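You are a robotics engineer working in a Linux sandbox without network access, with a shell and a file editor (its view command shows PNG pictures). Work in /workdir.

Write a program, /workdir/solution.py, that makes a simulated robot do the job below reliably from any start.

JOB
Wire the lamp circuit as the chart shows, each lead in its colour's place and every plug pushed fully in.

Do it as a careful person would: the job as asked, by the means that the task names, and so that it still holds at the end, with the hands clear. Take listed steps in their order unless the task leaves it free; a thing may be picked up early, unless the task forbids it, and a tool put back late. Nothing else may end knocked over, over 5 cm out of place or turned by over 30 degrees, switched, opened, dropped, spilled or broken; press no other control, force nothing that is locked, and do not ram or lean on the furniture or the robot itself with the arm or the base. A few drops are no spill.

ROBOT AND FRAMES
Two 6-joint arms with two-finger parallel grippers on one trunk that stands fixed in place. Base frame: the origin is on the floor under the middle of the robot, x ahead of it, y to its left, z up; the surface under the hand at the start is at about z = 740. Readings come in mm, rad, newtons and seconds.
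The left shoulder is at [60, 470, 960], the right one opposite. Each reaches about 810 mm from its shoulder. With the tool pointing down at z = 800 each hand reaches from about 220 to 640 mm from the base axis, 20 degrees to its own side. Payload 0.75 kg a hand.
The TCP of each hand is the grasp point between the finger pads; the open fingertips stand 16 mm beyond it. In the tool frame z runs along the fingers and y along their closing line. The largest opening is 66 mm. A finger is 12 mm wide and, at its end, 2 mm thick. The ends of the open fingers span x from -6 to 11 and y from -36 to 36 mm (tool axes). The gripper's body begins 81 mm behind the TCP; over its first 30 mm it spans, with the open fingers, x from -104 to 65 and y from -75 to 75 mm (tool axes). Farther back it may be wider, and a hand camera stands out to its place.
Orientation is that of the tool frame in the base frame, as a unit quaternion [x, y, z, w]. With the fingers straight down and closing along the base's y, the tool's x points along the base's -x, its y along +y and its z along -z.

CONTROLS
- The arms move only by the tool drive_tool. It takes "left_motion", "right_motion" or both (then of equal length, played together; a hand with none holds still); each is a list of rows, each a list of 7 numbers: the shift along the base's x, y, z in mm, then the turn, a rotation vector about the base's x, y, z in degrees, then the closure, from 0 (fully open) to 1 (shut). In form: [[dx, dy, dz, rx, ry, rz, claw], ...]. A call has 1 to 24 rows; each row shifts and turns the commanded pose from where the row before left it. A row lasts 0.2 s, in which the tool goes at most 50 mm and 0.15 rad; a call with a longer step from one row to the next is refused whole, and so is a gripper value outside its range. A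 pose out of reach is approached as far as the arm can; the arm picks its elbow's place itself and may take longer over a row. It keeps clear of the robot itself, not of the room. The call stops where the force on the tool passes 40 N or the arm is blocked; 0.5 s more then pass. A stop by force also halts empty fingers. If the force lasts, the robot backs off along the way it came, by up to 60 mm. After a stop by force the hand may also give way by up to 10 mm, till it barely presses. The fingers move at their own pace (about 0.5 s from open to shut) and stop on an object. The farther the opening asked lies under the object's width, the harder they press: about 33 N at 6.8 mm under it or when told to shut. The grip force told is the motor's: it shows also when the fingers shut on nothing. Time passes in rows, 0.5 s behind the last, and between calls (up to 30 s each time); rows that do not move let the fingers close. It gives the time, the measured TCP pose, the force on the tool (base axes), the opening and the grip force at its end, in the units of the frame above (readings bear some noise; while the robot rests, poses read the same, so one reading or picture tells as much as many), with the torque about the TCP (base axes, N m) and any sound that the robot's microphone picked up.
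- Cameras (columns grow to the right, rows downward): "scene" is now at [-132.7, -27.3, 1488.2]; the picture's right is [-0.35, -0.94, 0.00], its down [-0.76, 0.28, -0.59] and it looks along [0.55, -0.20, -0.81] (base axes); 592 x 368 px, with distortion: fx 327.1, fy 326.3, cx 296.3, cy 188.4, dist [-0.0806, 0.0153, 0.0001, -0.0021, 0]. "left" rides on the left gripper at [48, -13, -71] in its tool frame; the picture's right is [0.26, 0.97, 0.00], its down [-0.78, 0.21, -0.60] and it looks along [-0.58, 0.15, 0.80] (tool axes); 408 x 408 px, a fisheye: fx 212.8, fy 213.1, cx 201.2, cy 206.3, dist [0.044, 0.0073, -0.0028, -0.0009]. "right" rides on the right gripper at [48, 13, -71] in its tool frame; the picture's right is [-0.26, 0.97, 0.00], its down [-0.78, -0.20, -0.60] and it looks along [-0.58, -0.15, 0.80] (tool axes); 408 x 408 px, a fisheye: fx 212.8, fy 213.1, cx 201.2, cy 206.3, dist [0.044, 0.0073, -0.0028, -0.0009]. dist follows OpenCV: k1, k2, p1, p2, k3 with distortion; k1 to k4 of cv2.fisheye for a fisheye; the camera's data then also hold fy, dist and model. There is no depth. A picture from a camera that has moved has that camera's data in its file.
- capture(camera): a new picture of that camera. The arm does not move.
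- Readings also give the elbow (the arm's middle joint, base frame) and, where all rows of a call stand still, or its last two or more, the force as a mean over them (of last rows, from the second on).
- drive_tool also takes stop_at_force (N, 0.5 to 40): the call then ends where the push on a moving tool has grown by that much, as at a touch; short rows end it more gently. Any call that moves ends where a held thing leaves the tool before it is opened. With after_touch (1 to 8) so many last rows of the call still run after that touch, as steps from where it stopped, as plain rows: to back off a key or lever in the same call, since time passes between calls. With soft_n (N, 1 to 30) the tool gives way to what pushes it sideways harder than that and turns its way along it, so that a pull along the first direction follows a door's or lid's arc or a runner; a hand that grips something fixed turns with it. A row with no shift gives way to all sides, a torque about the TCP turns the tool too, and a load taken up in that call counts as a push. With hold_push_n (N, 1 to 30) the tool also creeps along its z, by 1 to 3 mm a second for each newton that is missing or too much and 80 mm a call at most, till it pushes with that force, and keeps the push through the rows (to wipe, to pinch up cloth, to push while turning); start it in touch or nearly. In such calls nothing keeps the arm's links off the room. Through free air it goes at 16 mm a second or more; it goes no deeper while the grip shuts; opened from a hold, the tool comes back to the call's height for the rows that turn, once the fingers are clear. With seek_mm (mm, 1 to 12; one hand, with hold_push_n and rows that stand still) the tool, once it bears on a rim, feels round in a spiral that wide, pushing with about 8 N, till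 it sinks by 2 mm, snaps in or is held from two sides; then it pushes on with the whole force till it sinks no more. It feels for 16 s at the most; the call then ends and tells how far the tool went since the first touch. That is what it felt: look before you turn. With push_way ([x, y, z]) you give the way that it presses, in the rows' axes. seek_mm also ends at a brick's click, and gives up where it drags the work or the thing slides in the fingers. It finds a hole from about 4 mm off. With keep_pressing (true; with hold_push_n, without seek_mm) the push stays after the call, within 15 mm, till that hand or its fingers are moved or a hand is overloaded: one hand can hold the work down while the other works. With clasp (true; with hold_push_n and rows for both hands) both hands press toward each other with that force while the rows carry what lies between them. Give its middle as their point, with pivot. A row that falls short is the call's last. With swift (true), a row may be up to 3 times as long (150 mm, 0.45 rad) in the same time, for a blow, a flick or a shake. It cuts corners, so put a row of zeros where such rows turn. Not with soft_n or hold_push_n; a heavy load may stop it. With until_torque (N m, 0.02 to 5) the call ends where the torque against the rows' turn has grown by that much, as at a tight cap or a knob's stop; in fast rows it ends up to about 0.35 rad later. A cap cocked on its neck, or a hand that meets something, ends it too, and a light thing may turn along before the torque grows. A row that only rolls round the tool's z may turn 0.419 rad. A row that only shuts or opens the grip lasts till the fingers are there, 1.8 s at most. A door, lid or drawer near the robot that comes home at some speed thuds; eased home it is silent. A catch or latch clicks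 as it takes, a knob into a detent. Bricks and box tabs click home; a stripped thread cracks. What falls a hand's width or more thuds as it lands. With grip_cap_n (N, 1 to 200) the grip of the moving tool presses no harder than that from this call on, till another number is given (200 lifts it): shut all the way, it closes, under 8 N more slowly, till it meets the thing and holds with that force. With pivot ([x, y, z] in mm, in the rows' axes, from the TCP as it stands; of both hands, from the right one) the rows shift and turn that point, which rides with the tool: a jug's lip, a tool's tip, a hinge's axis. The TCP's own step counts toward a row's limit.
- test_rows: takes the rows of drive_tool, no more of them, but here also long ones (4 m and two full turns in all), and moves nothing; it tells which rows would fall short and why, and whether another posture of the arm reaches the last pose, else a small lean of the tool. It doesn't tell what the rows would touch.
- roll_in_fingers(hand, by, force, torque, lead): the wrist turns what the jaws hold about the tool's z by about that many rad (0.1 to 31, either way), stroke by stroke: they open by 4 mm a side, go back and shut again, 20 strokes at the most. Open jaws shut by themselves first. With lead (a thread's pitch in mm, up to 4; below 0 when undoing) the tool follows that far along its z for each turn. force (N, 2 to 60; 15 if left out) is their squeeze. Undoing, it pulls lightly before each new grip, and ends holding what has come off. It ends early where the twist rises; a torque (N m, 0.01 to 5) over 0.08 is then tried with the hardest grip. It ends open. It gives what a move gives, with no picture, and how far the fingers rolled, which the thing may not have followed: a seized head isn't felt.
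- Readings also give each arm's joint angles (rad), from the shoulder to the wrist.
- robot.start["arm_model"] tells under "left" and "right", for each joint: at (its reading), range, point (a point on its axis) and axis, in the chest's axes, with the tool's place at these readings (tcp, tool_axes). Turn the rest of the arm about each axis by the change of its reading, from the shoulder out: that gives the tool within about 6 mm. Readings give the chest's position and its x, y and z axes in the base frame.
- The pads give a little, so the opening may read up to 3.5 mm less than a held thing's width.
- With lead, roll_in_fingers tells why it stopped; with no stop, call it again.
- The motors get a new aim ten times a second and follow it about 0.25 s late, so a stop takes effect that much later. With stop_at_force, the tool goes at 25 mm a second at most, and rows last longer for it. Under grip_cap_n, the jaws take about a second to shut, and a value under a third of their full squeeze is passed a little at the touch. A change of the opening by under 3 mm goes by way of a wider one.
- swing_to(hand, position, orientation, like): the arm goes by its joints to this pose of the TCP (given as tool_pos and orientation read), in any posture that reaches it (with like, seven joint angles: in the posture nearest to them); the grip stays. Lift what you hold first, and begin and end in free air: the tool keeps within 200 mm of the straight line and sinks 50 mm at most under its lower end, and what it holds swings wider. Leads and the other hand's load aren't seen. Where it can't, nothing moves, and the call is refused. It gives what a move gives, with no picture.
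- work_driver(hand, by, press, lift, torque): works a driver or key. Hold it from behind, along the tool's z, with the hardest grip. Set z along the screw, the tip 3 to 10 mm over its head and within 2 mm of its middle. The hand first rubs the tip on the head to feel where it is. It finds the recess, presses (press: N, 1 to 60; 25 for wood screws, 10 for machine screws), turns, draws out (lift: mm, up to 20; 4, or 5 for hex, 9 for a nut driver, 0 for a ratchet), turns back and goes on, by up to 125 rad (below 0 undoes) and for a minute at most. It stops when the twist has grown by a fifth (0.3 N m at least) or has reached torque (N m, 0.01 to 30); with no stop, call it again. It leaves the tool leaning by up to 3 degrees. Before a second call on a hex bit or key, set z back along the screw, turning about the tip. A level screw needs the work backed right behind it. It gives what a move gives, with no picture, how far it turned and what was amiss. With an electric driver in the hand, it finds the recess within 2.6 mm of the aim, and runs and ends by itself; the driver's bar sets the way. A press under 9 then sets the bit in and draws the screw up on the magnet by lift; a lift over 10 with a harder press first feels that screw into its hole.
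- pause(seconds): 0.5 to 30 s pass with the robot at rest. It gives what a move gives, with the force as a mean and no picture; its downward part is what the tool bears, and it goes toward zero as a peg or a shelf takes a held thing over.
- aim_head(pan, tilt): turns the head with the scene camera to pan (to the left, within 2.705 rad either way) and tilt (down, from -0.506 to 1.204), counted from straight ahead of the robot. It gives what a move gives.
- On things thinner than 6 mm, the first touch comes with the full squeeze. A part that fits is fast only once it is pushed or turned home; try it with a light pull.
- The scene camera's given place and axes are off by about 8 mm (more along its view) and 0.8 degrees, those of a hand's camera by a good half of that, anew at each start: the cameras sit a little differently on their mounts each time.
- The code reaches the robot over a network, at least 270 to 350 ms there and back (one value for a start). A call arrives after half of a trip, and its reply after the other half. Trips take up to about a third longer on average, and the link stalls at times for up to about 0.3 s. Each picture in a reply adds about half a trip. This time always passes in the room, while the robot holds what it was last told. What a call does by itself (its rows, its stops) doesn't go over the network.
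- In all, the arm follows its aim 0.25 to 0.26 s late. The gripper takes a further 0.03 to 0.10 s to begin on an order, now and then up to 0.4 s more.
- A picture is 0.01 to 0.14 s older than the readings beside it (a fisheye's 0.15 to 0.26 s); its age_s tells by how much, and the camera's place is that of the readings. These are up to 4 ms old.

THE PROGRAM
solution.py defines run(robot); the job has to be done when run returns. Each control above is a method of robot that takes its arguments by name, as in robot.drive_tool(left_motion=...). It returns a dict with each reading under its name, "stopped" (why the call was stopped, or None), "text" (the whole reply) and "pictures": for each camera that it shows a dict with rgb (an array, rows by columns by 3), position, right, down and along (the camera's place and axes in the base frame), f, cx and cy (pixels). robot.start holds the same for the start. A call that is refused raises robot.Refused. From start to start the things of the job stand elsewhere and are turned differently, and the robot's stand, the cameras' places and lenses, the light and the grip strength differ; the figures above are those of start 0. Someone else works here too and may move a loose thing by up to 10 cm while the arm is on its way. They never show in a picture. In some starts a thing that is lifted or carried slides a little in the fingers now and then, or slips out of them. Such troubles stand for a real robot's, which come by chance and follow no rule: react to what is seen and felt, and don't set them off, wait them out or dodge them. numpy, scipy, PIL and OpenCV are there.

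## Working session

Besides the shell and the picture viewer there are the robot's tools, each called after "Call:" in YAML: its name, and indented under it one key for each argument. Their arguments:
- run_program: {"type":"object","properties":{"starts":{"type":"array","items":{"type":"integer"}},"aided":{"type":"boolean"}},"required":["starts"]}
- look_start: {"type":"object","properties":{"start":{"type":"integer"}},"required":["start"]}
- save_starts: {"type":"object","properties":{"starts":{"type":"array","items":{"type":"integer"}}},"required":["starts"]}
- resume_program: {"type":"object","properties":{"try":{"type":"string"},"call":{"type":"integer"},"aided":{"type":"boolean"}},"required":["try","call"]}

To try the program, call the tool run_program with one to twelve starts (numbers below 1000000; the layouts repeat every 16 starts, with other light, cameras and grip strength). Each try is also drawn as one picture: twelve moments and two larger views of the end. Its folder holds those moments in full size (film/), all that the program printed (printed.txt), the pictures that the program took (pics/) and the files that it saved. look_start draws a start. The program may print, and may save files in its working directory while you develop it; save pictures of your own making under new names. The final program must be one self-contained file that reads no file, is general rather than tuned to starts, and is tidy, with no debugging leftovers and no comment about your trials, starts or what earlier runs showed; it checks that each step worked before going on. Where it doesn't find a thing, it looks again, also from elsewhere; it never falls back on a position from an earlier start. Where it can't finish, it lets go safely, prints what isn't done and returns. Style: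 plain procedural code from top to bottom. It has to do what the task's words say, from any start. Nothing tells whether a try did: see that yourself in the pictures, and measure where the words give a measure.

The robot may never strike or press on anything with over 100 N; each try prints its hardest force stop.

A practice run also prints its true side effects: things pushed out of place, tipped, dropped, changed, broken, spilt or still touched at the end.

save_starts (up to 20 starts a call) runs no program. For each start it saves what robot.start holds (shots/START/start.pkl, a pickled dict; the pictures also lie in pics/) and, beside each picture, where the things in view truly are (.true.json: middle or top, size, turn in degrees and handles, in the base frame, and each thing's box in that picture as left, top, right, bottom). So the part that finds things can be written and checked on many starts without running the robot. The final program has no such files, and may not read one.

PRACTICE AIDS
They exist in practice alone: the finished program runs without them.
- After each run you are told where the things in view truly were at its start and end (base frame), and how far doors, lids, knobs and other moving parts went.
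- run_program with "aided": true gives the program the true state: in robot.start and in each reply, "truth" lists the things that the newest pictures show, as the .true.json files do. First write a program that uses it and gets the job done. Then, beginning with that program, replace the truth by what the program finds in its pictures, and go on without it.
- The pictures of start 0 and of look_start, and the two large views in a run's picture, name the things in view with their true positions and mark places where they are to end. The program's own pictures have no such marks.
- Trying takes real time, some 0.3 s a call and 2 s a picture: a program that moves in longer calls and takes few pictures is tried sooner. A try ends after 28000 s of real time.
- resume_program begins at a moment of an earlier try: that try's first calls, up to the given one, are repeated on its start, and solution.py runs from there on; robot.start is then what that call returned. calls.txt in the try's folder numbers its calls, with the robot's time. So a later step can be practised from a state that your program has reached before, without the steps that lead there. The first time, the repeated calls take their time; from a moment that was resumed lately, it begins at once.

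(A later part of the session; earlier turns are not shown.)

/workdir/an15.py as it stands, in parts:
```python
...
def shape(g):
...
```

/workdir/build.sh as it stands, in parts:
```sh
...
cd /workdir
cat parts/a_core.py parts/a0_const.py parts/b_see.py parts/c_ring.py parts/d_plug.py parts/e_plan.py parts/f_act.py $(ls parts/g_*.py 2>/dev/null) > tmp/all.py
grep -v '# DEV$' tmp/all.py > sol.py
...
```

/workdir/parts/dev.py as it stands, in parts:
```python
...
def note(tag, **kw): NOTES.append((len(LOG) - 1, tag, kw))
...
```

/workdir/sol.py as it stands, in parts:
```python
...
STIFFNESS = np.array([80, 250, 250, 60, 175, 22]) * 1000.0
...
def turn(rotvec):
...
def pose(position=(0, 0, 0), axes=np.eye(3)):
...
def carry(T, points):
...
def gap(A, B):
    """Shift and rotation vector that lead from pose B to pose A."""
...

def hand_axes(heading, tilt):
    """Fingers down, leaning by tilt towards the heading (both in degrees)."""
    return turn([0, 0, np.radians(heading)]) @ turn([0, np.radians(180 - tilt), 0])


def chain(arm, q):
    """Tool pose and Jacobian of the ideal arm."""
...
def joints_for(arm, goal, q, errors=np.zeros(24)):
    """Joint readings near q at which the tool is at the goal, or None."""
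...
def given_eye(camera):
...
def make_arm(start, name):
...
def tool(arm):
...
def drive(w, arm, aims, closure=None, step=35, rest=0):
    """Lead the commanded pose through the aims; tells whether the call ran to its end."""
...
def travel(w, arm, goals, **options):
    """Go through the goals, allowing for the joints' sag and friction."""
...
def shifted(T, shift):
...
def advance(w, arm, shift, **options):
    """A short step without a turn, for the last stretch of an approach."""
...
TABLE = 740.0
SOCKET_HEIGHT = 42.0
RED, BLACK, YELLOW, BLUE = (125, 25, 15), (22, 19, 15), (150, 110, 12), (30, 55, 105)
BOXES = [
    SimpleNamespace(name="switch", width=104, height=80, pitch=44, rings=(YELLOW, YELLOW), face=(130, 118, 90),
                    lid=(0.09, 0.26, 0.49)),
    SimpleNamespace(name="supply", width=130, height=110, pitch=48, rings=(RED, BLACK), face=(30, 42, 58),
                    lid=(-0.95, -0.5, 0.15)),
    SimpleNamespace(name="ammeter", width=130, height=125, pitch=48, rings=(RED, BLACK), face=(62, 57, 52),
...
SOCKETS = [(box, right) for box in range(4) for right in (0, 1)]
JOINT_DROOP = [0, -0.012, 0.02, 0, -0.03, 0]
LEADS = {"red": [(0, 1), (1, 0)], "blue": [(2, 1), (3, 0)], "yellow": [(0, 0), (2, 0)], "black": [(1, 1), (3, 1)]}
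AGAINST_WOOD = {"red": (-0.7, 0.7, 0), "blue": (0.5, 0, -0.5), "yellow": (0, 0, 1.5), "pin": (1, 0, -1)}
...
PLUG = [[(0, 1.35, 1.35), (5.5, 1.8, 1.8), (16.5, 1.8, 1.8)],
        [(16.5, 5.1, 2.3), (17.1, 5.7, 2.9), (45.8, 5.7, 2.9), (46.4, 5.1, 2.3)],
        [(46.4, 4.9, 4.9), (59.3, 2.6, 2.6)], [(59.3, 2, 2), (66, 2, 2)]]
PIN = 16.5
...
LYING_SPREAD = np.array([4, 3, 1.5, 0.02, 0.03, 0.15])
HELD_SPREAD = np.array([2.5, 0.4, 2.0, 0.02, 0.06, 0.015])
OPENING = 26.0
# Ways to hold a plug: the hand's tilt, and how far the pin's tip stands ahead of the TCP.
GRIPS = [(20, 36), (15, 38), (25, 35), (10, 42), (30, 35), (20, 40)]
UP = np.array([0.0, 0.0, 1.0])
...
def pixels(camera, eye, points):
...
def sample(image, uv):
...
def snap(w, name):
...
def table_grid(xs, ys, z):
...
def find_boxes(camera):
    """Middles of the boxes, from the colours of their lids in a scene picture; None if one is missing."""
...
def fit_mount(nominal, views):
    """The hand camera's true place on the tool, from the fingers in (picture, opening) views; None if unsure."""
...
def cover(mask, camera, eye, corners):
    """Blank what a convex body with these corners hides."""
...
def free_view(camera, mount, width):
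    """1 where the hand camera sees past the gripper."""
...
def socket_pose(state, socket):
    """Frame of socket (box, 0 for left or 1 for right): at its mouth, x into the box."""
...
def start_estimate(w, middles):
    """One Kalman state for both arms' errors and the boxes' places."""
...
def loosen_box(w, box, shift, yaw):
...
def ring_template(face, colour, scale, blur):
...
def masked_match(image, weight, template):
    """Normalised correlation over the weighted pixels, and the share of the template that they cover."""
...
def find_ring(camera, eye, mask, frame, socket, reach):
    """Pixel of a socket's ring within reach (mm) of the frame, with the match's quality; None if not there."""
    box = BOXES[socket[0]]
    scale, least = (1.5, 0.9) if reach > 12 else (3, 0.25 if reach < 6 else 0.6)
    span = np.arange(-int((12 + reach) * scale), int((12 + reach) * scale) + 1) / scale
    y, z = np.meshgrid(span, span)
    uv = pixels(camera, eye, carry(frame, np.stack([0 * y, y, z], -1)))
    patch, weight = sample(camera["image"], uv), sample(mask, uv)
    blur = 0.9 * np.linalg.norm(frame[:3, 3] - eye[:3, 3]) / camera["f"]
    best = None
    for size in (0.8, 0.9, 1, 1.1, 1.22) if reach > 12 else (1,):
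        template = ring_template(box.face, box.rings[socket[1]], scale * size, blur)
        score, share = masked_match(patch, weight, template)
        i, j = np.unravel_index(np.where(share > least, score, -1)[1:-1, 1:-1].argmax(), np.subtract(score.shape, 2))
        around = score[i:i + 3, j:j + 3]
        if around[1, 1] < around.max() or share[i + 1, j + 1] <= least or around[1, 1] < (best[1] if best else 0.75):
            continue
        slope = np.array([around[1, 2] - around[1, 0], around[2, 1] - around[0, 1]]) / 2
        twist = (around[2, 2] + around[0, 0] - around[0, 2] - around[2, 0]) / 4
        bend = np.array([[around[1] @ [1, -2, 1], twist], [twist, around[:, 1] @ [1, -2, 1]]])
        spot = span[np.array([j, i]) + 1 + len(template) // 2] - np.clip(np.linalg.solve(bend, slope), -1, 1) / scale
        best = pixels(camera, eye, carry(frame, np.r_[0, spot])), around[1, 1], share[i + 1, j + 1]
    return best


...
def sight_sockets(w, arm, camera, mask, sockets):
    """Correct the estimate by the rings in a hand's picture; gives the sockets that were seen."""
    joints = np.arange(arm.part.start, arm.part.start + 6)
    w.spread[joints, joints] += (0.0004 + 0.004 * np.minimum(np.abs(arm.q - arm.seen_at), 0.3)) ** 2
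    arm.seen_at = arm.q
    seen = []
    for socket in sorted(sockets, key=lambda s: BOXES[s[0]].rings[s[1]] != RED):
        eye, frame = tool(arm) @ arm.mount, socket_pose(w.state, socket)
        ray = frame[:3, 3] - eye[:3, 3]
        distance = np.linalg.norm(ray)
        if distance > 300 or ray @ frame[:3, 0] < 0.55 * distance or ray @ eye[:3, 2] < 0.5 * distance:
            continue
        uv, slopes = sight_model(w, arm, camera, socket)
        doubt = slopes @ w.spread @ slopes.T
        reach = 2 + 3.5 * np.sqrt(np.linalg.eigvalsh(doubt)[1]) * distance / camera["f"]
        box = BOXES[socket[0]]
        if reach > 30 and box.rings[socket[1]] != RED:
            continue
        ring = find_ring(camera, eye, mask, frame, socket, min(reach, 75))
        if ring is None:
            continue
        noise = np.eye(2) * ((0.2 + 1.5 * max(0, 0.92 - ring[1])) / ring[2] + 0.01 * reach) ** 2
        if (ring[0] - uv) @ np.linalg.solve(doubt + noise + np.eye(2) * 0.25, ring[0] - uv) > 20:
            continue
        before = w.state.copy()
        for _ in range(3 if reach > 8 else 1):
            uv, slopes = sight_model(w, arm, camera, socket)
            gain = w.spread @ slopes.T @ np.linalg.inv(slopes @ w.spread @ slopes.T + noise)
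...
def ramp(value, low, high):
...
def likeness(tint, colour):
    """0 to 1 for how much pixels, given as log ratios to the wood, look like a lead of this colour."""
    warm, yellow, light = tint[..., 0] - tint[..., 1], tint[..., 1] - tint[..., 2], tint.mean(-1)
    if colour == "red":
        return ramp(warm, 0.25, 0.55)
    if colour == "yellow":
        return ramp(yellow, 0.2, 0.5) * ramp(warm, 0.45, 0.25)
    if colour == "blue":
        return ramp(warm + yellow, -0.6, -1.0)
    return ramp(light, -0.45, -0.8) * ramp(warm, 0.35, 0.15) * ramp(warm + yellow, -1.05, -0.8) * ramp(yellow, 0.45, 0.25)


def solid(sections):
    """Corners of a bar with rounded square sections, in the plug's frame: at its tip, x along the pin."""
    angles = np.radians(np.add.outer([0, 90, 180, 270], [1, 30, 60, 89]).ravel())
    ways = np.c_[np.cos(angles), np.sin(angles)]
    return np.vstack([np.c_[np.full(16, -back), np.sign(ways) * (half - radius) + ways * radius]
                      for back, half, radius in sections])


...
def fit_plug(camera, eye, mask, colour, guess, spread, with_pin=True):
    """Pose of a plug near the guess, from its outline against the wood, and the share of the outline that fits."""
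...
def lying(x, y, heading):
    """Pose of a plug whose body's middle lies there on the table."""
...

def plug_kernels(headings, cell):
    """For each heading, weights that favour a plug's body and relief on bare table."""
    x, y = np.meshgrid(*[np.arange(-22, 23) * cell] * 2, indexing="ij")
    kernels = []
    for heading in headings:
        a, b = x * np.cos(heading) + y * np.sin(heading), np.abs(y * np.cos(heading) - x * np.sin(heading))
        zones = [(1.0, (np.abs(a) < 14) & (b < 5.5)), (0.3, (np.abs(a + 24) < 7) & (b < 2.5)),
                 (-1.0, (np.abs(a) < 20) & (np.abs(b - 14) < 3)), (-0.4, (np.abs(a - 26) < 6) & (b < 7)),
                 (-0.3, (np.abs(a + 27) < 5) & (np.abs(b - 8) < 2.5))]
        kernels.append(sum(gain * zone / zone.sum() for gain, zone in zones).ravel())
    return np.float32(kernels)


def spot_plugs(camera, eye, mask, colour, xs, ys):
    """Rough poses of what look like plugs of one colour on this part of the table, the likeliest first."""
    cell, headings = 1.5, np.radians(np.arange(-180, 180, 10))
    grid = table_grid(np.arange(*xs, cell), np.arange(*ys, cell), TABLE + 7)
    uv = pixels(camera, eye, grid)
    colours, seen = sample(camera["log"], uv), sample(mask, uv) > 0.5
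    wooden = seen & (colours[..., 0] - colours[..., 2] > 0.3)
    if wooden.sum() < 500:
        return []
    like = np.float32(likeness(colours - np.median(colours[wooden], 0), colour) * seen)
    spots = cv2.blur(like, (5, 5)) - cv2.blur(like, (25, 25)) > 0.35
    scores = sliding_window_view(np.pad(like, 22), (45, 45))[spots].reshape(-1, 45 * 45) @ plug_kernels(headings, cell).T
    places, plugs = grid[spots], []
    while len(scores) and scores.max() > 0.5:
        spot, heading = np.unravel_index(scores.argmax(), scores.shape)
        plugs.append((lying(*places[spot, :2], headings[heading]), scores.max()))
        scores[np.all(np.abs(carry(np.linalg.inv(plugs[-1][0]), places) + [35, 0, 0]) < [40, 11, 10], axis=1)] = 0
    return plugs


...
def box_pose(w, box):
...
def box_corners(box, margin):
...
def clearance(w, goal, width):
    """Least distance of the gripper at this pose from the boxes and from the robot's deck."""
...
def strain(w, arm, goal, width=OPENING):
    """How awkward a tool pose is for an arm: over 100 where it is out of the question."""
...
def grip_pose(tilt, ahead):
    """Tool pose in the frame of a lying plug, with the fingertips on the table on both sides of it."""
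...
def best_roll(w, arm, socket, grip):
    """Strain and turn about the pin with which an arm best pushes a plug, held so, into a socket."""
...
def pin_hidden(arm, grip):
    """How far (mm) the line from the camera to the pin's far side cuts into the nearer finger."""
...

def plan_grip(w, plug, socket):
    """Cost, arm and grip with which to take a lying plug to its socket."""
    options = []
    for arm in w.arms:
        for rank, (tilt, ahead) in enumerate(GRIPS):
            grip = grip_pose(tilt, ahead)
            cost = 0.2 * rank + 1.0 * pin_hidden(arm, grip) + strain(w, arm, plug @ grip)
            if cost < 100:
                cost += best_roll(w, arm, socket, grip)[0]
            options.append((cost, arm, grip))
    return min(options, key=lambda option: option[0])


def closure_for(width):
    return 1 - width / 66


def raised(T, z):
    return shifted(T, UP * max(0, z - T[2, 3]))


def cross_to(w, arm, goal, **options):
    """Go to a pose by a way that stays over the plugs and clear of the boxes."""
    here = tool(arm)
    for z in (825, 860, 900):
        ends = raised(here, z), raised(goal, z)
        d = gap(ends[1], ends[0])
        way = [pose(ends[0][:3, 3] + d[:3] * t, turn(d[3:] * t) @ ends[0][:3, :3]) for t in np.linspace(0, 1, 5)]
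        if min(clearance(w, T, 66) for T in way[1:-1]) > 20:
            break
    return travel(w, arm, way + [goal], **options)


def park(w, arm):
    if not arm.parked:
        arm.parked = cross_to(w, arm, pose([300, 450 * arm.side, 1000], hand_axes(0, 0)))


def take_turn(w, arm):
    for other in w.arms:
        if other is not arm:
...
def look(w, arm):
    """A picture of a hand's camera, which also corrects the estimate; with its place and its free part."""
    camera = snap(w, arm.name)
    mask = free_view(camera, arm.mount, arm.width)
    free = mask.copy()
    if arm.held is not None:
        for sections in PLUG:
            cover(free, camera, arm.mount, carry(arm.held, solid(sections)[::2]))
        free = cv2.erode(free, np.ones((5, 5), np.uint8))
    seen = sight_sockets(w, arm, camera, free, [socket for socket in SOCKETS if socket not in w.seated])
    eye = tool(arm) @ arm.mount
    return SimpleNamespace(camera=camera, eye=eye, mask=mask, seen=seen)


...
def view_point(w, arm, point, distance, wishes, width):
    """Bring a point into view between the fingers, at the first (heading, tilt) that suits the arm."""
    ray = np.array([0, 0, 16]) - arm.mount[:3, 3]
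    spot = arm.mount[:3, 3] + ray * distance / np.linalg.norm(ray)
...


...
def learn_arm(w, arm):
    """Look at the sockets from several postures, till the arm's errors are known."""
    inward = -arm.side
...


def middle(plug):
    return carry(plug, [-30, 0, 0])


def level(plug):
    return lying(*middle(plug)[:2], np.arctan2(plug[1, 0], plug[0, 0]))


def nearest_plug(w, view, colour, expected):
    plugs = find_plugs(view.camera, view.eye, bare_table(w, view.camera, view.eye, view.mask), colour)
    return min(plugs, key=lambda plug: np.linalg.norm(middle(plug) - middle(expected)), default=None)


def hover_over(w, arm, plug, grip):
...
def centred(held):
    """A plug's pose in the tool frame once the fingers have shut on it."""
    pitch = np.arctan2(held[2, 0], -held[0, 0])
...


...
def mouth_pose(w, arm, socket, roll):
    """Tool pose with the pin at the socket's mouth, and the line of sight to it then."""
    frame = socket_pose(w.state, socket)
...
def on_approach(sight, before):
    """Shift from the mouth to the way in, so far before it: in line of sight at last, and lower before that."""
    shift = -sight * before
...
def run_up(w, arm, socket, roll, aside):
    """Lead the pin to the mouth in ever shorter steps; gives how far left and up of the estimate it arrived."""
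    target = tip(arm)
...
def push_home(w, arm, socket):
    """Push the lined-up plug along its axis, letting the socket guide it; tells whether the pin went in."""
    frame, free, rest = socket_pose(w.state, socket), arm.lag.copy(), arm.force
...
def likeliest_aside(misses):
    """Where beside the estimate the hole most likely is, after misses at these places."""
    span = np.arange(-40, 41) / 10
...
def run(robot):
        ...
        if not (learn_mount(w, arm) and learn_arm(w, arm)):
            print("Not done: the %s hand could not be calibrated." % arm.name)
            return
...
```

View /workdir/tmp/a.png

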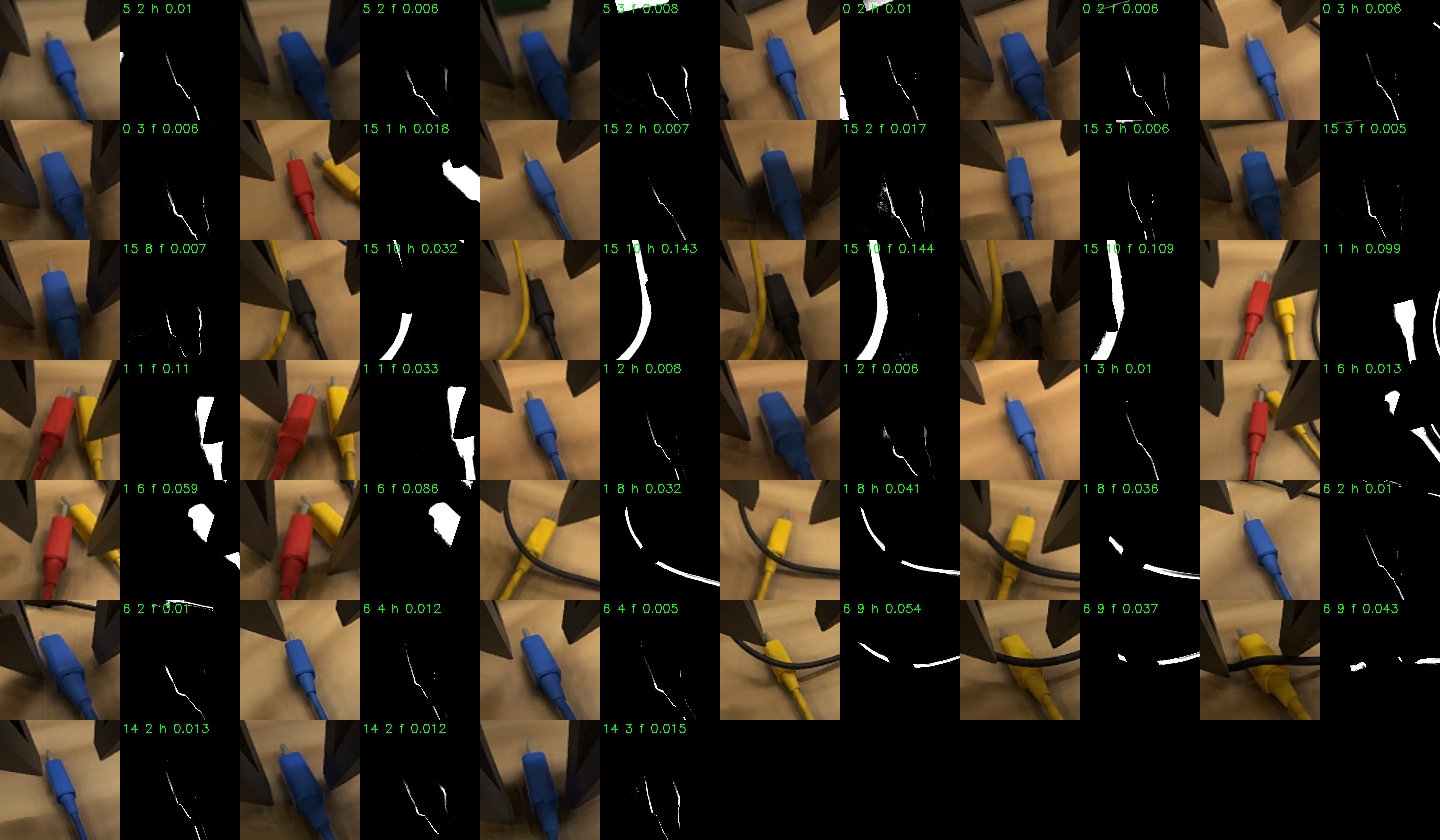

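```bash
cd /workdir; cp -r parts parts_014; python3 - <<'E'
s=open('parts/a0_const.py').read()
s=s.replace("OPENING = 26.0\n","SEATED_SPREAD = np.array([4, 3, 1.0, 0.1, 0.02, 0.1])\nOPENING = 25.0\n")
s=s.replace("UP = np","# Where to hold a plug that is only to be moved aside: body, its front, relief, cable.\nHANDLES = [36, 26, 54, 66]\nUP = np")
s=s.replace("LEADS = {","COLOURS = (\"red\", \"blue\", \"yellow\", \"black\")\nLEADS = {")
open('parts/a0_const.py','w').write(s)

s=open('parts/c_ring.py').read()
s=s.replace("ray @ frame[:3, 0] < 0.55 * distance","ray @ frame[:3, 0] < 0.48 * distance")
old=s[s.index("        box = BOXES[socket[0]]\n        if reach > 30"):s.index("        if ring is None:")]
s=s.replace(old,'''        red = BOXES[socket[0]].rings[socket[1]] == RED
        ring = find_ring(camera, eye, mask, frame, socket, min(reach, 75 if red else 24)) if red or reach < 42 else None
''')
s=s.replace("(1.5, 0.9) if reach > 12","(1.5, 0.8) if reach > 12")
s+='''

def sight_seated(w, socket, plug):
    """Correct the estimate of a box by a plug that sticks in it."""
    frame, first = socket_pose(w.state, socket), 48 + 3 * socket[0]
    lever = frame[:2, 3] - w.state[first:first + 2]
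    slopes = np.zeros((3, len(w.state)))
    slopes[:, first:first + 3] = [[1, 0, -lever[1]], [0, 1, lever[0]], [0, 0, 1]]
    gain = w.spread @ slopes.T @ np.linalg.inv(slopes @ w.spread @ slopes.T + np.diag([4, 1.5, 0.025]) ** 2)
    w.state += gain @ np.r_[(carry(plug, [-PIN, 0, 0]) - frame[:3, 3])[:2], heading_of(plug) - heading_of(frame)]
    w.spread -= gain @ slopes @ w.spread
'''
open('parts/c_ring.py','w').write(s)

s=open('parts/a_core.py').read()
s=s.replace('''def hand_axes(''','''def heading_of(T):
    return np.arctan2(T[1, 0], T[0, 0])


def hand_axes(''')
open('parts/a_core.py','w').write(s)

s=open('parts/d_plug.py').read()
s=s.replace('''    return ramp(light, -0.45, -0.8) * ramp(warm, 0.35, 0.15) * ramp(warm + yellow, -1.05, -0.8) * ramp(yellow, 0.45, 0.25)
''','''    return ramp(light, -0.45, -0.8) * ramp(warm, 0.35, 0.15) * ramp(warm + yellow, -1.05, -0.8) * ramp(yellow, 0.45, 0.25)


def wood_tint(view, points):
    """The picture as log ratios to the wood at these points of the table."""
    uv = pixels(view.camera, view.eye, points)
    colours = sample(view.camera["log"], uv)
    wooden = (sample(view.mask, uv) > 0.5) & (colours[..., 0] - colours[..., 2] > 0.3)
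    return view.camera["log"] - np.median(colours[wooden] if wooden.any() else colours[0], 0)
''')
a=s.index('def spot_plugs(')
s=s[:a]+'''def spot_plugs(view, colour, xs, ys):
    """Rough poses of what look like plugs of one colour on this part of the table, with their scores."""
    cell, headings = 1.5, np.radians(np.arange(-180, 180, 10))
    grid = table_grid(np.arange(*xs, cell), np.arange(*ys, cell), TABLE + 7)
    uv = pixels(view.camera, view.eye, grid)
    like = np.float32(likeness(sample(wood_tint(view, grid), uv), colour) * (sample(view.mask, uv) > 0.5))
    spots = cv2.blur(like, (5, 5)) - cv2.blur(like, (25, 25)) > 0.35
    scores = sliding_window_view(np.pad(like, 22), (45, 45))[spots].reshape(-1, 45 * 45) @ plug_kernels(headings, cell).T
    places, plugs = grid[spots], []
    while len(scores) and scores.max() > 0.5:
        spot, heading = np.unravel_index(scores.argmax(), scores.shape)
        plugs.append((lying(*places[spot, :2], headings[heading]), scores.max()))
        scores[np.all(np.abs(carry(np.linalg.inv(plugs[-1][0]), places) + [35, 0, 0]) < [40, 11, 10], axis=1)] = 0
    return plugs


def best_fit(view, eye, colour, guesses, spread, with_pin=True):
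    fits = [fit_plug(view.camera, eye, view.mask, colour, guess, spread, with_pin) for guess in guesses]
    return max(fits, key=lambda fit: fit[1])


def find_plugs(view, colour):
    """Poses of the plugs of one colour that lie on the table, wholly in a hand's picture."""
    plugs = []
    for guess, score in spot_plugs(view, colour, view.eye[0, 3] + [-130, 210], view.eye[1, 3] + [-190, 190]):
        if score > 0.65:
            guesses = guess, lying(*middle(guess)[:2], heading_of(guess) + np.pi)
            plug, share = best_fit(view, view.eye, colour, guesses, LYING_SPREAD)
            axis = pixels(view.camera, view.eye, carry(plug, np.linspace([-12, 0, 0], [-55, 0, 0], 8)))
            if share > 0.5 and sample(view.mask, axis[None]).min() > 0.5:
                plugs.append(plug)
    return plugs


def other_leads(view, colour, plug):
    """1 where the picture shows a lead of another colour, on the wood around this plug."""
    tint = wood_tint(view, carry(plug, table_grid(np.arange(-100, 20, 3), np.arange(-60, 61, 3), -6)))
    likes = {other: likeness(tint, other) for other in COLOURS}
    likes["black"] *= ramp(tint[..., 0] - tint[..., 2], -0.2, -0.35)
    return np.float32(np.max([likes[other] for other in COLOURS if other != colour], 0) * view.mask)


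def crowding(view, colour, plug):
    """For each of the handles, the share of the fingers' landing place that other leads take up in a hand's picture."""
    others = cv2.morphologyEx(other_leads(view, colour, plug), cv2.MORPH_OPEN, np.ones((3, 3), np.uint8))
    shares = []
    for ahead in HANDLES:
        half = opening_at(ahead) / 2 + 4
        landing = np.vstack([table_grid(np.arange(-7, 14) - ahead, np.linspace(-half, half, 31), z) for z in (-3, 6)])
        shares.append(sample(others, pixels(view.camera, view.eye, carry(plug, landing))).mean())
    return np.array(shares)


def bare_pin(view, plug, socket):
    """How much (mm) of a plug's pin is still outside its socket, from where the ring shows beside the body."""
    free, box = view.mask.copy(), BOXES[socket[0]]
    for sections in PLUG[1:]:
        cover(free, view.camera, view.eye, carry(plug, solid(sections)[::2]))
    free = cv2.erode(free, np.ones((3, 3), np.uint8))
    template = ring_template(box.face, box.rings[socket[1]], 3, 0.5)
    y, z = np.meshgrid(np.arange(-34, 35) / 3, np.arange(-31, 32) / 3)
    lengths, scores = np.arange(-3, 10, 0.5), []
    for length in lengths:
        uv = pixels(view.camera, view.eye, carry(plug, np.stack([0 * y + length - PIN, y, z], -1)))
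        scores.append(masked_match(sample(view.camera["image"], uv), sample(free, uv), template)[0].max())
    return lengths[np.argmax(scores)] if max(scores) > 0.5 else 0.0
'''
s=s.replace('''def plug_kernels(''','''def middle(plug):
    return carry(plug, [-30, 0, 0])


def level(plug):
    return lying(*middle(plug)[:2], heading_of(plug))


def opening_at(ahead):
    return OPENING if ahead < 50 else 17.0


def plug_kernels(''')
open('parts/d_plug.py','w').write(s)

s=open('parts/e_plan.py').read()
s=s[:s.index('def plan_grip(')]+'''def plan_grip(w, plug, socket):
    """Cost, arm and grip with which to take a lying plug to its socket."""
    options = []
    for arm in w.arms:
        for rank, (tilt, ahead) in enumerate(GRIPS):
            grip = grip_pose(tilt, ahead)
            cost = 0.2 * rank + pin_hidden(arm, grip) + strain(w, arm, plug @ grip)
            if cost < 100:
                cost += best_roll(w, arm, socket, grip)[0] + 2 * w.missed.count((socket, arm.name)) + 0.5 * arm.parked
            options.append((cost, arm, grip))
    return min(options, key=lambda option: option[0])


def hindrance(w, socket, colour, plug):
    """0 to 1 for how much the cable that is to hang from a socket would be in the way of a plug of this colour."""
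    if w.chart[socket] == colour:
        return 0.0
    ends = [socket_pose(w.state, other)[:2, 3] for other in SOCKETS if w.chart[other] == w.chart[socket]]
    mouth = socket_pose(w.state, socket)[:2, 3]
    half = np.mean(ends, 0)[1] - mouth[1]
    corners = mouth + [[-40, 0], [-100, 0], [-125, 30 * np.sign(half)], [-125, half]]
    cable = np.linspace(corners[:-1], corners[1:], 20)
    return ramp(np.linalg.norm(cable - carry(plug, [-34, 0, 0])[:2], axis=2).min(), 40, 22)


def free_places(w, scene, colour, plug, ahead):
    """Places near a plug where it would lie clear of the other leads, now and later; the best first."""
    others = other_leads(scene, colour, plug)
    mouths = np.array([socket_pose(w.state, socket)[:2, 3] for socket in SOCKETS])
    around, options = table_grid(np.arange(-66, 0, 2), np.arange(-30, 31, 2), -3), []
    for x, y, _ in table_grid(np.arange(-72, 73, 8), np.arange(-72, 73, 8), 0).reshape(-1, 3) + middle(plug):
        place, face = lying(x, y, 0), mouths[np.abs(mouths[:, 1] - y).argmin(), 0]
        distance = np.linalg.norm(middle(place) - middle(plug))
        if 295 < x < face - 56 and mouths[-1, 1] - 60 < y < mouths[0, 1] + 40 and distance > 15:
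            way = np.linspace(carry(plug, [-ahead, 0, -3]), carry(place, [-ahead, 0, -3]), 50)[None, 8:]
            cost = (25 * sample(others, pixels(scene.camera, scene.eye, carry(place, around))).mean()
                    + 0.7 * sample(others, pixels(scene.camera, scene.eye, way)).max() + distance / 200
                    + 2 * max(hindrance(w, socket, colour, place) for socket in SOCKETS if socket not in w.seated))
            options.append((cost, place))
    return [place for cost, place in sorted(options, key=lambda option: option[0])]


def plan_move(w, scene, job, plug, crowd):
    """Arm, grip and place with which to move a plug to where it is easier to take; None if there are none."""
    for handle in np.argsort(crowd + 0.003 * np.arange(len(HANDLES))):
        grips = [(arm, grip_pose(tilt, HANDLES[handle]), abs(tilt - 20) / 15 + 0.5 * arm.parked)
                 for arm in w.arms for tilt in (20, 5, 32, 45)]
        grips = [(cost + strain(w, arm, plug @ grip), arm, grip) for arm, grip, cost in grips]
        grips = [option for option in grips if option[0] < 100]
        for place in free_places(w, scene, job.colour, plug, HANDLES[handle])[:20] if grips else []:
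            options = [(cost + strain(w, arm, place @ grip), arm, grip) for cost, arm, grip in grips]
            cost, arm, grip = min(options, key=lambda option: option[0])
            if cost < 100 and plan_grip(w, place, job.socket)[0] < 100:
                return arm, grip, place
    return None


def plan(w, scene, job, plug, crowd, aside):
    """Arm and grip for a plug, with a place for it where it can't go straight to its socket; None if there is no way."""
    if not aside and crowd[0] < CROWDED:
        cost, arm, grip = plan_grip(w, plug, job.socket)
        if cost < 100:
            return arm, grip, None
    return plan_move(w, scene, job, plug, crowd)
'''
open('parts/e_plan.py','w').write(s)
s=open('parts/a0_const.py').read()
s=s.replace("UP = np","CROWDED = 0.012\nUP = np")
open('parts/a0_const.py','w').write(s)
E
cat > parts/f_act.py <<'E'


def closure_for(width):
    return 1 - width / 66


def raised(T, z):
    return shifted(T, UP * max(0, z - T[2, 3]))


def cross_to(w, arm, goal, **options):
    """Go to a pose by a way that stays over the plugs and clear of the boxes."""
    here = tool(arm)
    for z in (825, 860, 900):
        ends = raised(here, z), raised(goal, z)
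        d = gap(ends[1], ends[0])
        way = [pose(ends[0][:3, 3] + d[:3] * t, turn(d[3:] * t) @ ends[0][:3, :3]) for t in np.linspace(0, 1, 5)]
        if min(clearance(w, T, 66) for T in way[1:-1]) > 20:
            break
    return travel(w, arm, way + [goal], **options)


def park_pose(arm):
    return pose([300, 450 * arm.side, 1000], hand_axes(0, 0))


def take_turn(w, arm):
    """Park every arm but this one."""
    for other in w.arms:
        if other is not arm and not other.parked:
            other.parked = cross_to(w, other, park_pose(other))


def look(w, arm):
    """A picture of a hand's camera, which also corrects the estimate; with its place and its free part."""
    camera = snap(w, arm.name)
    mask = free_view(camera, arm.mount, arm.width)
    free = mask.copy()
    if arm.held is not None:
        for sections in PLUG:
            cover(free, camera, arm.mount, carry(arm.held, solid(sections)[::2]))
        free = cv2.erode(free, np.ones((5, 5), np.uint8))
    seen = sight_sockets(w, arm, camera, free, [socket for socket in SOCKETS if socket not in w.seated])
    eye = tool(arm) @ arm.mount
    note('look', arm=arm.name, eye=eye, mount=arm.mount, tool=tool(arm), state=w.state.copy(), seen=seen, held=arm.held, width=arm.width, seated=set(w.seated))  # DEV
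    return SimpleNamespace(camera=camera, eye=eye, mask=mask, free=free, seen=seen)


def bare_table(w, view):
    """The view without the boxes and the plugs that are in them."""
    mask = view.mask.copy()
    for box in range(4):
        cover(mask, view.camera, view.eye, carry(box_pose(w, box), box_corners(box, 5)))
    for socket in w.seated:
        cover(mask, view.camera, view.eye, carry(socket_pose(w.state, socket), solid([(0, 9, 4), (45, 9, 4)])[::2]))
    return SimpleNamespace(camera=view.camera, eye=view.eye, mask=mask)


def view_point(w, arm, point, distance, wishes, width):
    """Bring a point into view between the fingers, at the first (heading, tilt) that suits the arm."""
    ray = np.array([0, 0, 16]) - arm.mount[:3, 3]
    spot = arm.mount[:3, 3] + ray * distance / np.linalg.norm(ray)
    goals = [pose(point, hand_axes(*wish)) @ pose(-spot) for wish in wishes]
    costs = [rank + strain(w, arm, goal, width) + 1000 * (clearance(w, goal, width) < 25) for rank, goal in enumerate(goals)]
    if min(costs) > 100:
        return None
    cross_to(w, arm, goals[np.argmin(costs)], closure=closure_for(width), rest=1)
    return look(w, arm)


def overview(w):
    """A picture of the table from the head and the boxes' middles in it; these are None if a box isn't found."""
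    for pan, tilt in ((0, 0.85), (0.2, 0.95), (-0.2, 0.75)):
        w.robot.aim_head(pan=pan, tilt=tilt)
        camera = snap(w, "scene")
        middles = find_boxes(camera)
        if middles is not None:
            break
    return camera, middles


def survey(w):
    """The table as the head sees it with the arms out of the way; follows boxes that have been moved."""
    take_turn(w, None)
    camera, middles = overview(w)
    if middles is None:
        return None
    boxes = w.state[48:].reshape(4, 3)[:, :2]
    offset = np.median(boxes - middles, 0)
    note('survey', moved=middles + offset - boxes, offset=offset, state=w.state.copy(), seated=set(w.seated))  # DEV
    for box, moved in enumerate(middles + offset - boxes):
        if np.linalg.norm(moved) > 15:
            boxes[box] += moved
            loosen_box(w, box, 5, 0.1)
    mask = np.ones(camera["image"].shape[:2], np.float32)
    return bare_table(w, SimpleNamespace(camera=camera, eye=shifted(given_eye(camera), np.r_[offset, 0]), mask=mask))


def learn_mount(w, arm):
    for x, y in ((310, 170), (300, 60), (320, 280)):
        cross_to(w, arm, pose([x, y * arm.side, 810], hand_axes(0, 0)), closure=0, rest=1)
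        views = [(snap(w, arm.name), arm.width)]
        drive(w, arm, [], closure=closure_for(OPENING), rest=3)
        mount = fit_mount(arm.mount, views + [(snap(w, arm.name), arm.width)])
        if mount is not None:
            arm.mount = mount
            return True
    return False


def learn_arm(w, arm):
    """Look at the sockets from several postures, till the arm's errors are known."""
    inward = -arm.side
    red, outer, across = ((1, 0), (0, 0), (2, 0)) if arm.side > 0 else ((2, 0), (3, 1), (1, 1))
    for distance in (230, 200, 260):
        wishes = [(inward * heading, tilt) for heading, tilt in ((0, 25), (20, 25), (0, 10), (35, 30))]
        view = view_point(w, arm, socket_pose(w.state, red)[:3, 3], distance, wishes, 66)
        if view and red in view.seen:
            break
    else:
        return False
    for socket, distance, heading, tilt in ((red, 160, 25, 15), (outer, 220, -20, 10), (outer, 160, 10, 28), (across, 200, 20, 30)):
        wishes = [(inward * heading, tilt), (inward * heading, 15), (inward * 15, 20), (inward * 35, 30)]
        view_point(w, arm, socket_pose(w.state, socket)[:3, 3], distance, wishes, 66)
    return True


def over(plug, grip, height):
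    """Tool pose on the way down to a grip."""
    return level(plug) @ pose([-0.2 * height, 0, height]) @ grip


def hover(w, arm, plug, grip):
    goal, closure = over(plug, grip, 48), closure_for(opening_at(-grip[0, 3]))
    if np.linalg.norm(gap(goal, tool(arm))[:3]) < 50:
        travel(w, arm, [over(plug, grip, 64), goal], closure=closure, rest=1)
    else:
        cross_to(w, arm, goal, closure=closure, rest=1)


def pick(w, arm, colour, plug, grip, strict):
    """From over a plug, go down looking at it and shut the fingers; tells whether they shut on something."""
    target = tool(arm)[:3, 3]
    for height, gain in ((28, 1), (15, 0.8), (6, 0.6), (-1, 0.6)):
        target, last = over(plug, grip, height)[:3, 3], target
        advance(w, arm, target - last + gain * (last - tool(arm)[:3, 3]), step=12, closure=closure_for(opening_at(-grip[0, 3])))
        note('down', e=level(plug)[:3, :3].T @ (tool(arm)[:3, 3] - target), rot=gap(tool(arm), over(plug, grip, 0))[3:], f=arm.force)  # DEV
        if height == 15:
            view, free_force = look(w, arm), arm.force[2]
            plug, share = best_fit(view, view.eye, colour, [level(plug)], LYING_SPREAD)
            note('fit', plug=plug, share=share, colour=colour, crowd=crowding(view, colour, plug))  # DEV
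            if share < 0.35 or strict and crowding(view, colour, plug)[0] > 2 * CROWDED:
                return False
    for _ in range(2):
        if arm.force[2] < free_force + 3:
            advance(w, arm, -2.5 * UP)
            note('down', e=level(plug)[:3, :3].T @ (tool(arm)[:3, 3] - target), rot=np.zeros(3), f=arm.force)  # DEV
    look(w, arm)  # DEV
    if tool(arm)[2, 3] > target[2] + 7:
        return False
    arm.held = centred(np.linalg.inv(tool(arm)) @ level(plug))
    drive(w, arm, [], closure=1, rest=4)
    note('shut', width=arm.width, held=arm.held)  # DEV
    return holds(arm) if strict else 1.5 < arm.width < 14.5


def holds(arm):
    return 9 < arm.width < 13


def centred(held):
    """A plug's pose in the tool frame once the fingers have shut on it."""
    pitch = np.arctan2(held[2, 0], -held[0, 0])
    return pose(middle(held) * [1, 0, 1], turn([0, np.pi + pitch, 0])) @ pose([30, 0, 0])


def release(w, arm):
    drive(w, arm, [], closure=closure_for(OPENING), rest=3)
    arm.held = None


def let_go(w, arm):
    release(w, arm)
    travel(w, arm, [shifted(tool(arm), [-12, 0, 48])], rest=1)


def put_down(w, arm, place):
    """Carry what the hand holds low over the table and lay it down."""
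    goal = place @ np.linalg.inv(arm.held)
    z = max(tool(arm)[2, 3], goal[2, 3] + 14)
    if arm.width > 1.5 and travel(w, arm, [raised(tool(arm), z), raised(goal, z)], step=15):
        for height in (7, 0):
            advance(w, arm, goal[:3, 3] + UP * height - tool(arm)[:3, 3], step=10)
            note('lay', e=tool(arm)[:3, 3] - goal[:3, 3], f=arm.force, width=arm.width)  # DEV


def tip(arm):
    return (tool(arm) @ arm.held)[:3, 3]


def see_held(arm, view, colour):
    """How the plug sits in the fingers, even if it has slid or tipped in them; None if it isn't made out."""
    held, share = best_fit(view, arm.mount, colour, [centred(arm.held)], HELD_SPREAD)
    if share < 0.55:
        guesses = [centred(arm.held) @ pose([slide - 34, 0, 0], turn([0, tipped, 0])) @ pose([34, 0, 0])
                   for slide in (-6, 0, 6) for tipped in (-0.25, 0, 0.25)]
        other, better = best_fit(view, arm.mount, colour, guesses, HELD_SPREAD)
        held, share = (other, better) if better > share + 0.12 else (held, share)
    note('held', held=held, before=arm.held, share=share, colour=colour)  # DEV
    return held if share > 0.35 else None


def mouth_pose(w, arm, socket, roll):
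    """Tool pose with the pin at the socket's mouth, and the line of sight to it then."""
    frame = socket_pose(w.state, socket)
    goal = frame @ roll @ np.linalg.inv(arm.held)
    sight = goal[:3, :3] @ (arm.held[:3, 3] - arm.mount[:3, 3])
    return goal, sight / (sight @ frame[:3, 0])


def on_approach(sight, before):
    """Shift from the mouth to the way in, so far before it: in line of sight at last, and lower before that."""
    shift = -sight * before
    shift[2] = min(shift[2], 2 + 0.15 * before, 9) if before > 0 else shift[2]
    return shift


def side_step(w, arm, view, socket, roll):
    """The shift across the way in from which the fingers hide least of the ring."""
    frame, (goal, sight) = socket_pose(w.state, socket), mouth_pose(w, arm, socket, roll)
    ring, costs = carry(frame, solid([(0, 5, 5), (0, 9, 9)])), {}
    for step in range(-16, 17, 2):
        eye = shifted(goal, on_approach(sight, 28) + frame[:3, 1] * step) @ arm.mount
        costs[step] = 0.015 * abs(step) - sample(view.free, pixels(view.camera, eye, ring)[None]).mean()
    return frame[:3, 1] * min(costs, key=costs.get)


def stage(w, arm, job):
    """Line the plug up before its socket, with both in sight; gives the turn about the pin and the side step."""
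    step = np.zeros(3)
    for attempt in range(4):
        cost, roll = best_roll(w, arm, job.socket, np.linalg.inv(arm.held))
        if cost > 100:
            return None
        goal, sight = mouth_pose(w, arm, job.socket, roll)
        goal = shifted(goal, on_approach(sight, 70) + UP * 8 + step)
        if np.linalg.norm(gap(goal, tool(arm))[:3]) < 90 and tool(arm)[2, 3] > 780:
            travel(w, arm, [shifted(goal, [-12, 0, 6]), goal], rest=1)
        else:
            cross_to(w, arm, goal, rest=1)
        view = look(w, arm)
        held = see_held(arm, view, job.colour) if holds(arm) else None
        if held is None:
            return None
        arm.held = held
        step = side_step(w, arm, view, job.socket, roll)
        askew = np.linalg.norm(np.cross((tool(arm) @ held)[:3, 0], socket_pose(w.state, job.socket)[:3, 0]))
        note('stage', askew=np.degrees(askew), step=step[1], seen=job.socket in view.seen)  # DEV
        if askew < 0.055 and (job.socket in view.seen or attempt > 1):
            break
        if job.socket not in view.seen and attempt > 0:
            loosen_box(w, job.socket[0], 2.5, 0.02)
    return roll, step


def run_up(w, arm, job, roll, step, aside):
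    """Lead the pin to the mouth in ever shorter steps; gives how far left and up of the estimate it arrived."""
    target = tip(arm)
    for before, gain, across in ((50, 1, 1), (35, 1, 1), (24, 1, 1), (14, 0.8, 0.2), (8, 0.6, 0), (3, 0.5, 0), (-2, 0.4, 0)):
        frame, sight = socket_pose(w.state, job.socket), mouth_pose(w, arm, job.socket, roll)[1]
        target, last = carry(frame, np.r_[0, aside]) + on_approach(sight, before) + step * across, target
        advance(w, arm, target - last + gain * (last - tip(arm)), step=10)
        note('run', before=before, e=tip(arm) - target, f=arm.force, rot=gap(tool(arm), mouth_pose(w, arm, job.socket, roll)[0])[3:])  # DEV
        if not holds(arm):
            return None
        if 5 < before < 30:
            view = look(w, arm)
            held = see_held(arm, view, job.colour)
            if held is None:
                return None
            if np.linalg.norm(np.subtract(*pixels(view.camera, arm.mount, np.array([held[:3, 3], arm.held[:3, 3]])))) > 3:
                arm.held = held
    look(w, arm)  # DEV
    off = tip(arm) - frame[:3, 3]
    return ((off - sight * (off @ frame[:3, 0])) @ frame[:3, :3])[1:]


def push_home(w, arm, socket, limit):
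    """Push the lined-up plug along its axis, letting the socket guide it; tells whether the pin went in."""
    frame, free, rest = socket_pose(w.state, socket), arm.lag.copy(), arm.force
    start, axis, felt = tool(arm), frame[:3, 0], 0.0
    depth = (tip(arm) - frame[:3, 3]) @ axis
    went_in = socket in w.seated
    for _ in range(14):
        moved = tool(arm)[:3, 3] - start[:3, 3]
        q = joints_for(arm, shifted(start, 0.7 * moved + axis * (0.3 * moved @ axis + 4)), arm.q, arm.errors)
        if q is None:
            break
        force = axis * min(felt + (3 if went_in else 0.5), limit)
        wrench = np.r_[force, np.cross(start[:3, :3] @ arm.held[:3, 3], force)]
        done = drive(w, arm, [chain(arm, q + free + chain(arm, q)[1].T @ wrench / STIFFNESS)[0]], step=6)
        gained = (tip(arm) - frame[:3, 3]) @ axis - depth
        depth, felt = depth + gained, max(0, (rest - arm.force) @ axis)
        went_in = went_in or depth > 7
        note('push', depth=depth, felt=felt, side=tool(arm)[:3, 3] - start[:3, 3], f=arm.force - rest)  # DEV
        if not (done and holds(arm)) or (felt > limit and gained < 1.5 if went_in else felt > 7.5):
            break
    drive(w, arm, [chain(arm, arm.q + free)[0]], step=12)
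    for box in range(4):
        loosen_box(w, box, *((5, 0.05) if box == socket[0] and went_in else (0.5, 0.004)))
    return went_in


def secure(w, arm, job, roll):
    """Let the plug straighten in its socket, take it anew and push it home; tells whether it's in, with no pin to be seen."""
    grip = np.linalg.inv(arm.held)
    w.seated.add(job.socket)
    for pushes in (1, 2, 3, 4):
        plug = level(tool(arm) @ arm.held) @ pose([-2, 0, SOCKET_HEIGHT - 6]) @ roll
        release(w, arm)
        view = look(w, arm)
        fit, share = best_fit(view, view.eye, job.colour, [plug @ pose([x, 0, 0]) for x in (-4, 0, 3)], SEATED_SPREAD, False)
        note('seat', share=share, plug=fit, guess=plug, bare=bare_pin(view, fit, job.socket), off=gap(tool(arm), fit @ grip))  # DEV
        if share > 0.35:
            plug = fit
            sight_seated(w, job.socket, plug)
        if pushes > 1 and (share <= 0.35 or bare_pin(view, plug, job.socket) < 2.5):
            return True
        goal = shifted(plug @ grip, -UP)
        if abs(gap(goal, tool(arm))[5]) > 0.035 or np.linalg.norm(gap(goal, tool(arm))[:3]) > 5:
            travel(w, arm, [goal], rest=1)
        for _ in range(2):
            across = (np.linalg.inv(tool(arm)) @ goal)[1, 3]
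            if abs(across) > 1:
                advance(w, arm, tool(arm)[:3, 1] * across)
        note('regrip', off=gap(tool(arm), goal))  # DEV
        arm.held = centred(np.linalg.inv(tool(arm)) @ plug)
        drive(w, arm, [], closure=1, rest=4)
        if not holds(arm):
            w.seated.remove(job.socket)
            return False
        push_home(w, arm, job.socket, 23)
    w.doubtful.add(job.socket)
    return False


def likeliest_aside(misses):
    """Where beside the estimate the hole most likely is, after misses at these places."""
    span = np.arange(-40, 41) / 10
    places = np.stack(np.meshgrid(span, span), -1)
    belief = (1 + (places ** 2).sum(2) / 2) ** -2
    for miss in misses:
        belief *= 1 - 0.9 * np.exp(-((places - miss) ** 2).sum(2) ** 2)
    return places.reshape(-1, 2)[cv2.GaussianBlur(belief, (0, 0), 7).argmax()]


def insert(w, arm, job):
    """Put the held plug into its socket; tells whether it went in."""
    misses = []
    for _ in range(7):
        way = stage(w, arm, job)
        arrived = None if way is None else run_up(w, arm, job, *way, likeliest_aside(misses))
        if arrived is None:
            return False
        went_in = push_home(w, arm, job.socket, 20)
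        note('poke', at=arrived, went_in=went_in)  # DEV
        if went_in:
            return secure(w, arm, job, way[0])
        misses.append(arrived)
        drive(w, arm, [shifted(arm.aim, -socket_pose(w.state, job.socket)[:3, 0] * 30)])
    return False


def count_near(plugs, plug):
    return sum(np.linalg.norm(middle(other) - middle(plug)) < 25 for other in plugs)


def loose_plugs(w, scene):
    """A job for each empty socket: roughly where its plug lies, or else the next place at which to look for it."""
    boxes, jobs = w.state[48:].reshape(4, 3), []
    area = (235, boxes[:, 0].mean()), (boxes[3, 1] - 220, boxes[0, 1] + 150)
    for colour in COLOURS:
        sockets = [socket for socket in SOCKETS if w.chart[socket] == colour and socket not in w.seated]
        spots = [(score + 0.3 * (plug[0, 0] > 0.5) - 0.45 * count_near(w.refuted, plug), plug)
                 for plug, score in (spot_plugs(scene, colour, *area) if sockets else [])]
        plugs = [plug for score, plug in sorted(spots, key=lambda spot: -spot[0])[:len(sockets)] if score > 0.45]
        plugs.sort(key=lambda plug: -plug[1, 3])
        if len(plugs) < len(sockets):
            sockets.sort(key=lambda socket: sum(abs(socket_pose(w.state, socket)[1, 3] - plug[1, 3]) for plug in plugs))
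        for socket in sockets[len(plugs):]:
            x, y = ((-70, 0), (-130, 60), (-130, -60), (-65, 80), (-65, -80))[w.tries[socket] % 5]
            plugs.append(lying(*carry(socket_pose(w.state, socket), [x, y, 0])[:2], 0))
        jobs += [SimpleNamespace(colour=colour, plug=plug, socket=socket) for plug, socket in zip(plugs, sockets)]
    return jobs


def close_in(w, scene, job, aside):
    """Bring a hand over a job's plug; gives the plug's exact pose and the plan for it, or None."""
    plug, way = job.plug, plan(w, scene, job, job.plug, np.zeros(len(HANDLES)), aside)
    for _ in range(3):
        arm = way[0] if way else w.arms[int(plug[1, 3] < 0)]
        take_turn(w, arm)
        note('aim', arm=arm.name, way=way and way[1:], plug=plug)  # DEV
        if way:
            hover(w, arm, plug, way[1])
            view = look(w, arm)
        else:
            view = view_point(w, arm, middle(plug), 200, [(0, 10), (0, -15), (-25 * arm.side, 25)], 66)
        plugs = find_plugs(bare_table(w, view), job.colour) if view else []
        plug = min(plugs, key=lambda found: np.linalg.norm(middle(found) - middle(plug)), default=None)
        note('hover', plug=plug, crowd=plugs and crowding(view, job.colour, plug))  # DEV
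        if not count_near(plugs, job.plug):
            w.refuted.append(job.plug)
        way = plan(w, scene, job, level(plug), crowding(view, job.colour, plug), aside) if plugs else None
        if way is None:
            return None
        off = gap(over(plug, way[1], 48), tool(way[0]))
        if np.linalg.norm(off[:3]) < 16 and np.linalg.norm(off[3:]) < 0.11:
            return (plug, *way)
    take_turn(w, way[0])
    hover(w, way[0], plug, way[1])
    return (plug, *way)


def work_on(w, scene, job, aside):
    """Take a plug to its socket, or aside if that is asked for or needed first."""
    note('plan', colour=job.colour, socket=job.socket, plug=job.plug, aside=aside)  # DEV
    way = close_in(w, scene, job, aside)
    if way is None:
        note('result', result='no way')  # DEV
        return
    plug, arm, grip, place = way
    note('way', arm=arm.name, grip=grip, place=place)  # DEV
    result = 'no grip'  # DEV
    if pick(w, arm, job.colour, plug, grip, place is None):
        result = 'moved' if place is not None else 'in'  # DEV
        if place is not None:
            put_down(w, arm, place)
        elif not insert(w, arm, job) and job.socket not in w.seated:
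            result = 'missed'  # DEV
            w.missed.append((job.socket, arm.name))
            put_down(w, arm, level(plug))
    let_go(w, arm)
    look(w, arm)  # DEV
    note('result', result=result + '?' * (job.socket in w.doubtful))  # DEV


def run(robot):
    w = SimpleNamespace(robot=robot, arms=[make_arm(robot.start, name) for name in ("left", "right")],
                        seated=set(), doubtful=set(), refuted=[], missed=[], tries=dict.fromkeys(SOCKETS, 0))
    for arm in w.arms:
        arm.parked = travel(w, arm, [park_pose(arm)])
    camera, middles = overview(w)
    if middles is None:
        print("Not done: the four boxes were not found.")
        return
    start_estimate(w, middles)
    w.chart = {socket: colour for colour, sockets in LEADS.items() for socket in sockets}
    for arm in w.arms[::-1]:
        take_turn(w, arm)
        if not (learn_mount(w, arm) and learn_arm(w, arm)):
            print("Not done: the %s hand could not be calibrated." % arm.name)
            return
    cleared = []
    for _ in range(22):
        scene = survey(w)
        jobs = loose_plugs(w, scene) if scene else []
        if not jobs:
            break
        hindered = np.array([[hindrance(w, job.socket, other.colour, other.plug) for other in jobs] for job in jobs])
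        first = np.argmin(hindered.sum(1) + [0.3 * w.tries[job.socket] for job in jobs])
        job, victim = jobs[first], jobs[hindered[first].argmax()]
        if hindered[first].max() > 0.5 and cleared.count(victim.socket) < 2:
            cleared.append(victim.socket)
            work_on(w, scene, victim, True)
        else:
            w.tries[job.socket] += 1
            work_on(w, scene, job, w.tries[job.socket] % 3 == 0)
    take_turn(w, None)
    for socket in SOCKETS:
        if socket not in w.seated or socket in w.doubtful:
            print("Not done: the %s plug is not fully in the %s." % (w.chart[socket], BOXES[socket[0]].name))
E
./build.sh; python3 -m pyflakes sol.py 2>/dev/null | head
```

```text
(no output)
```

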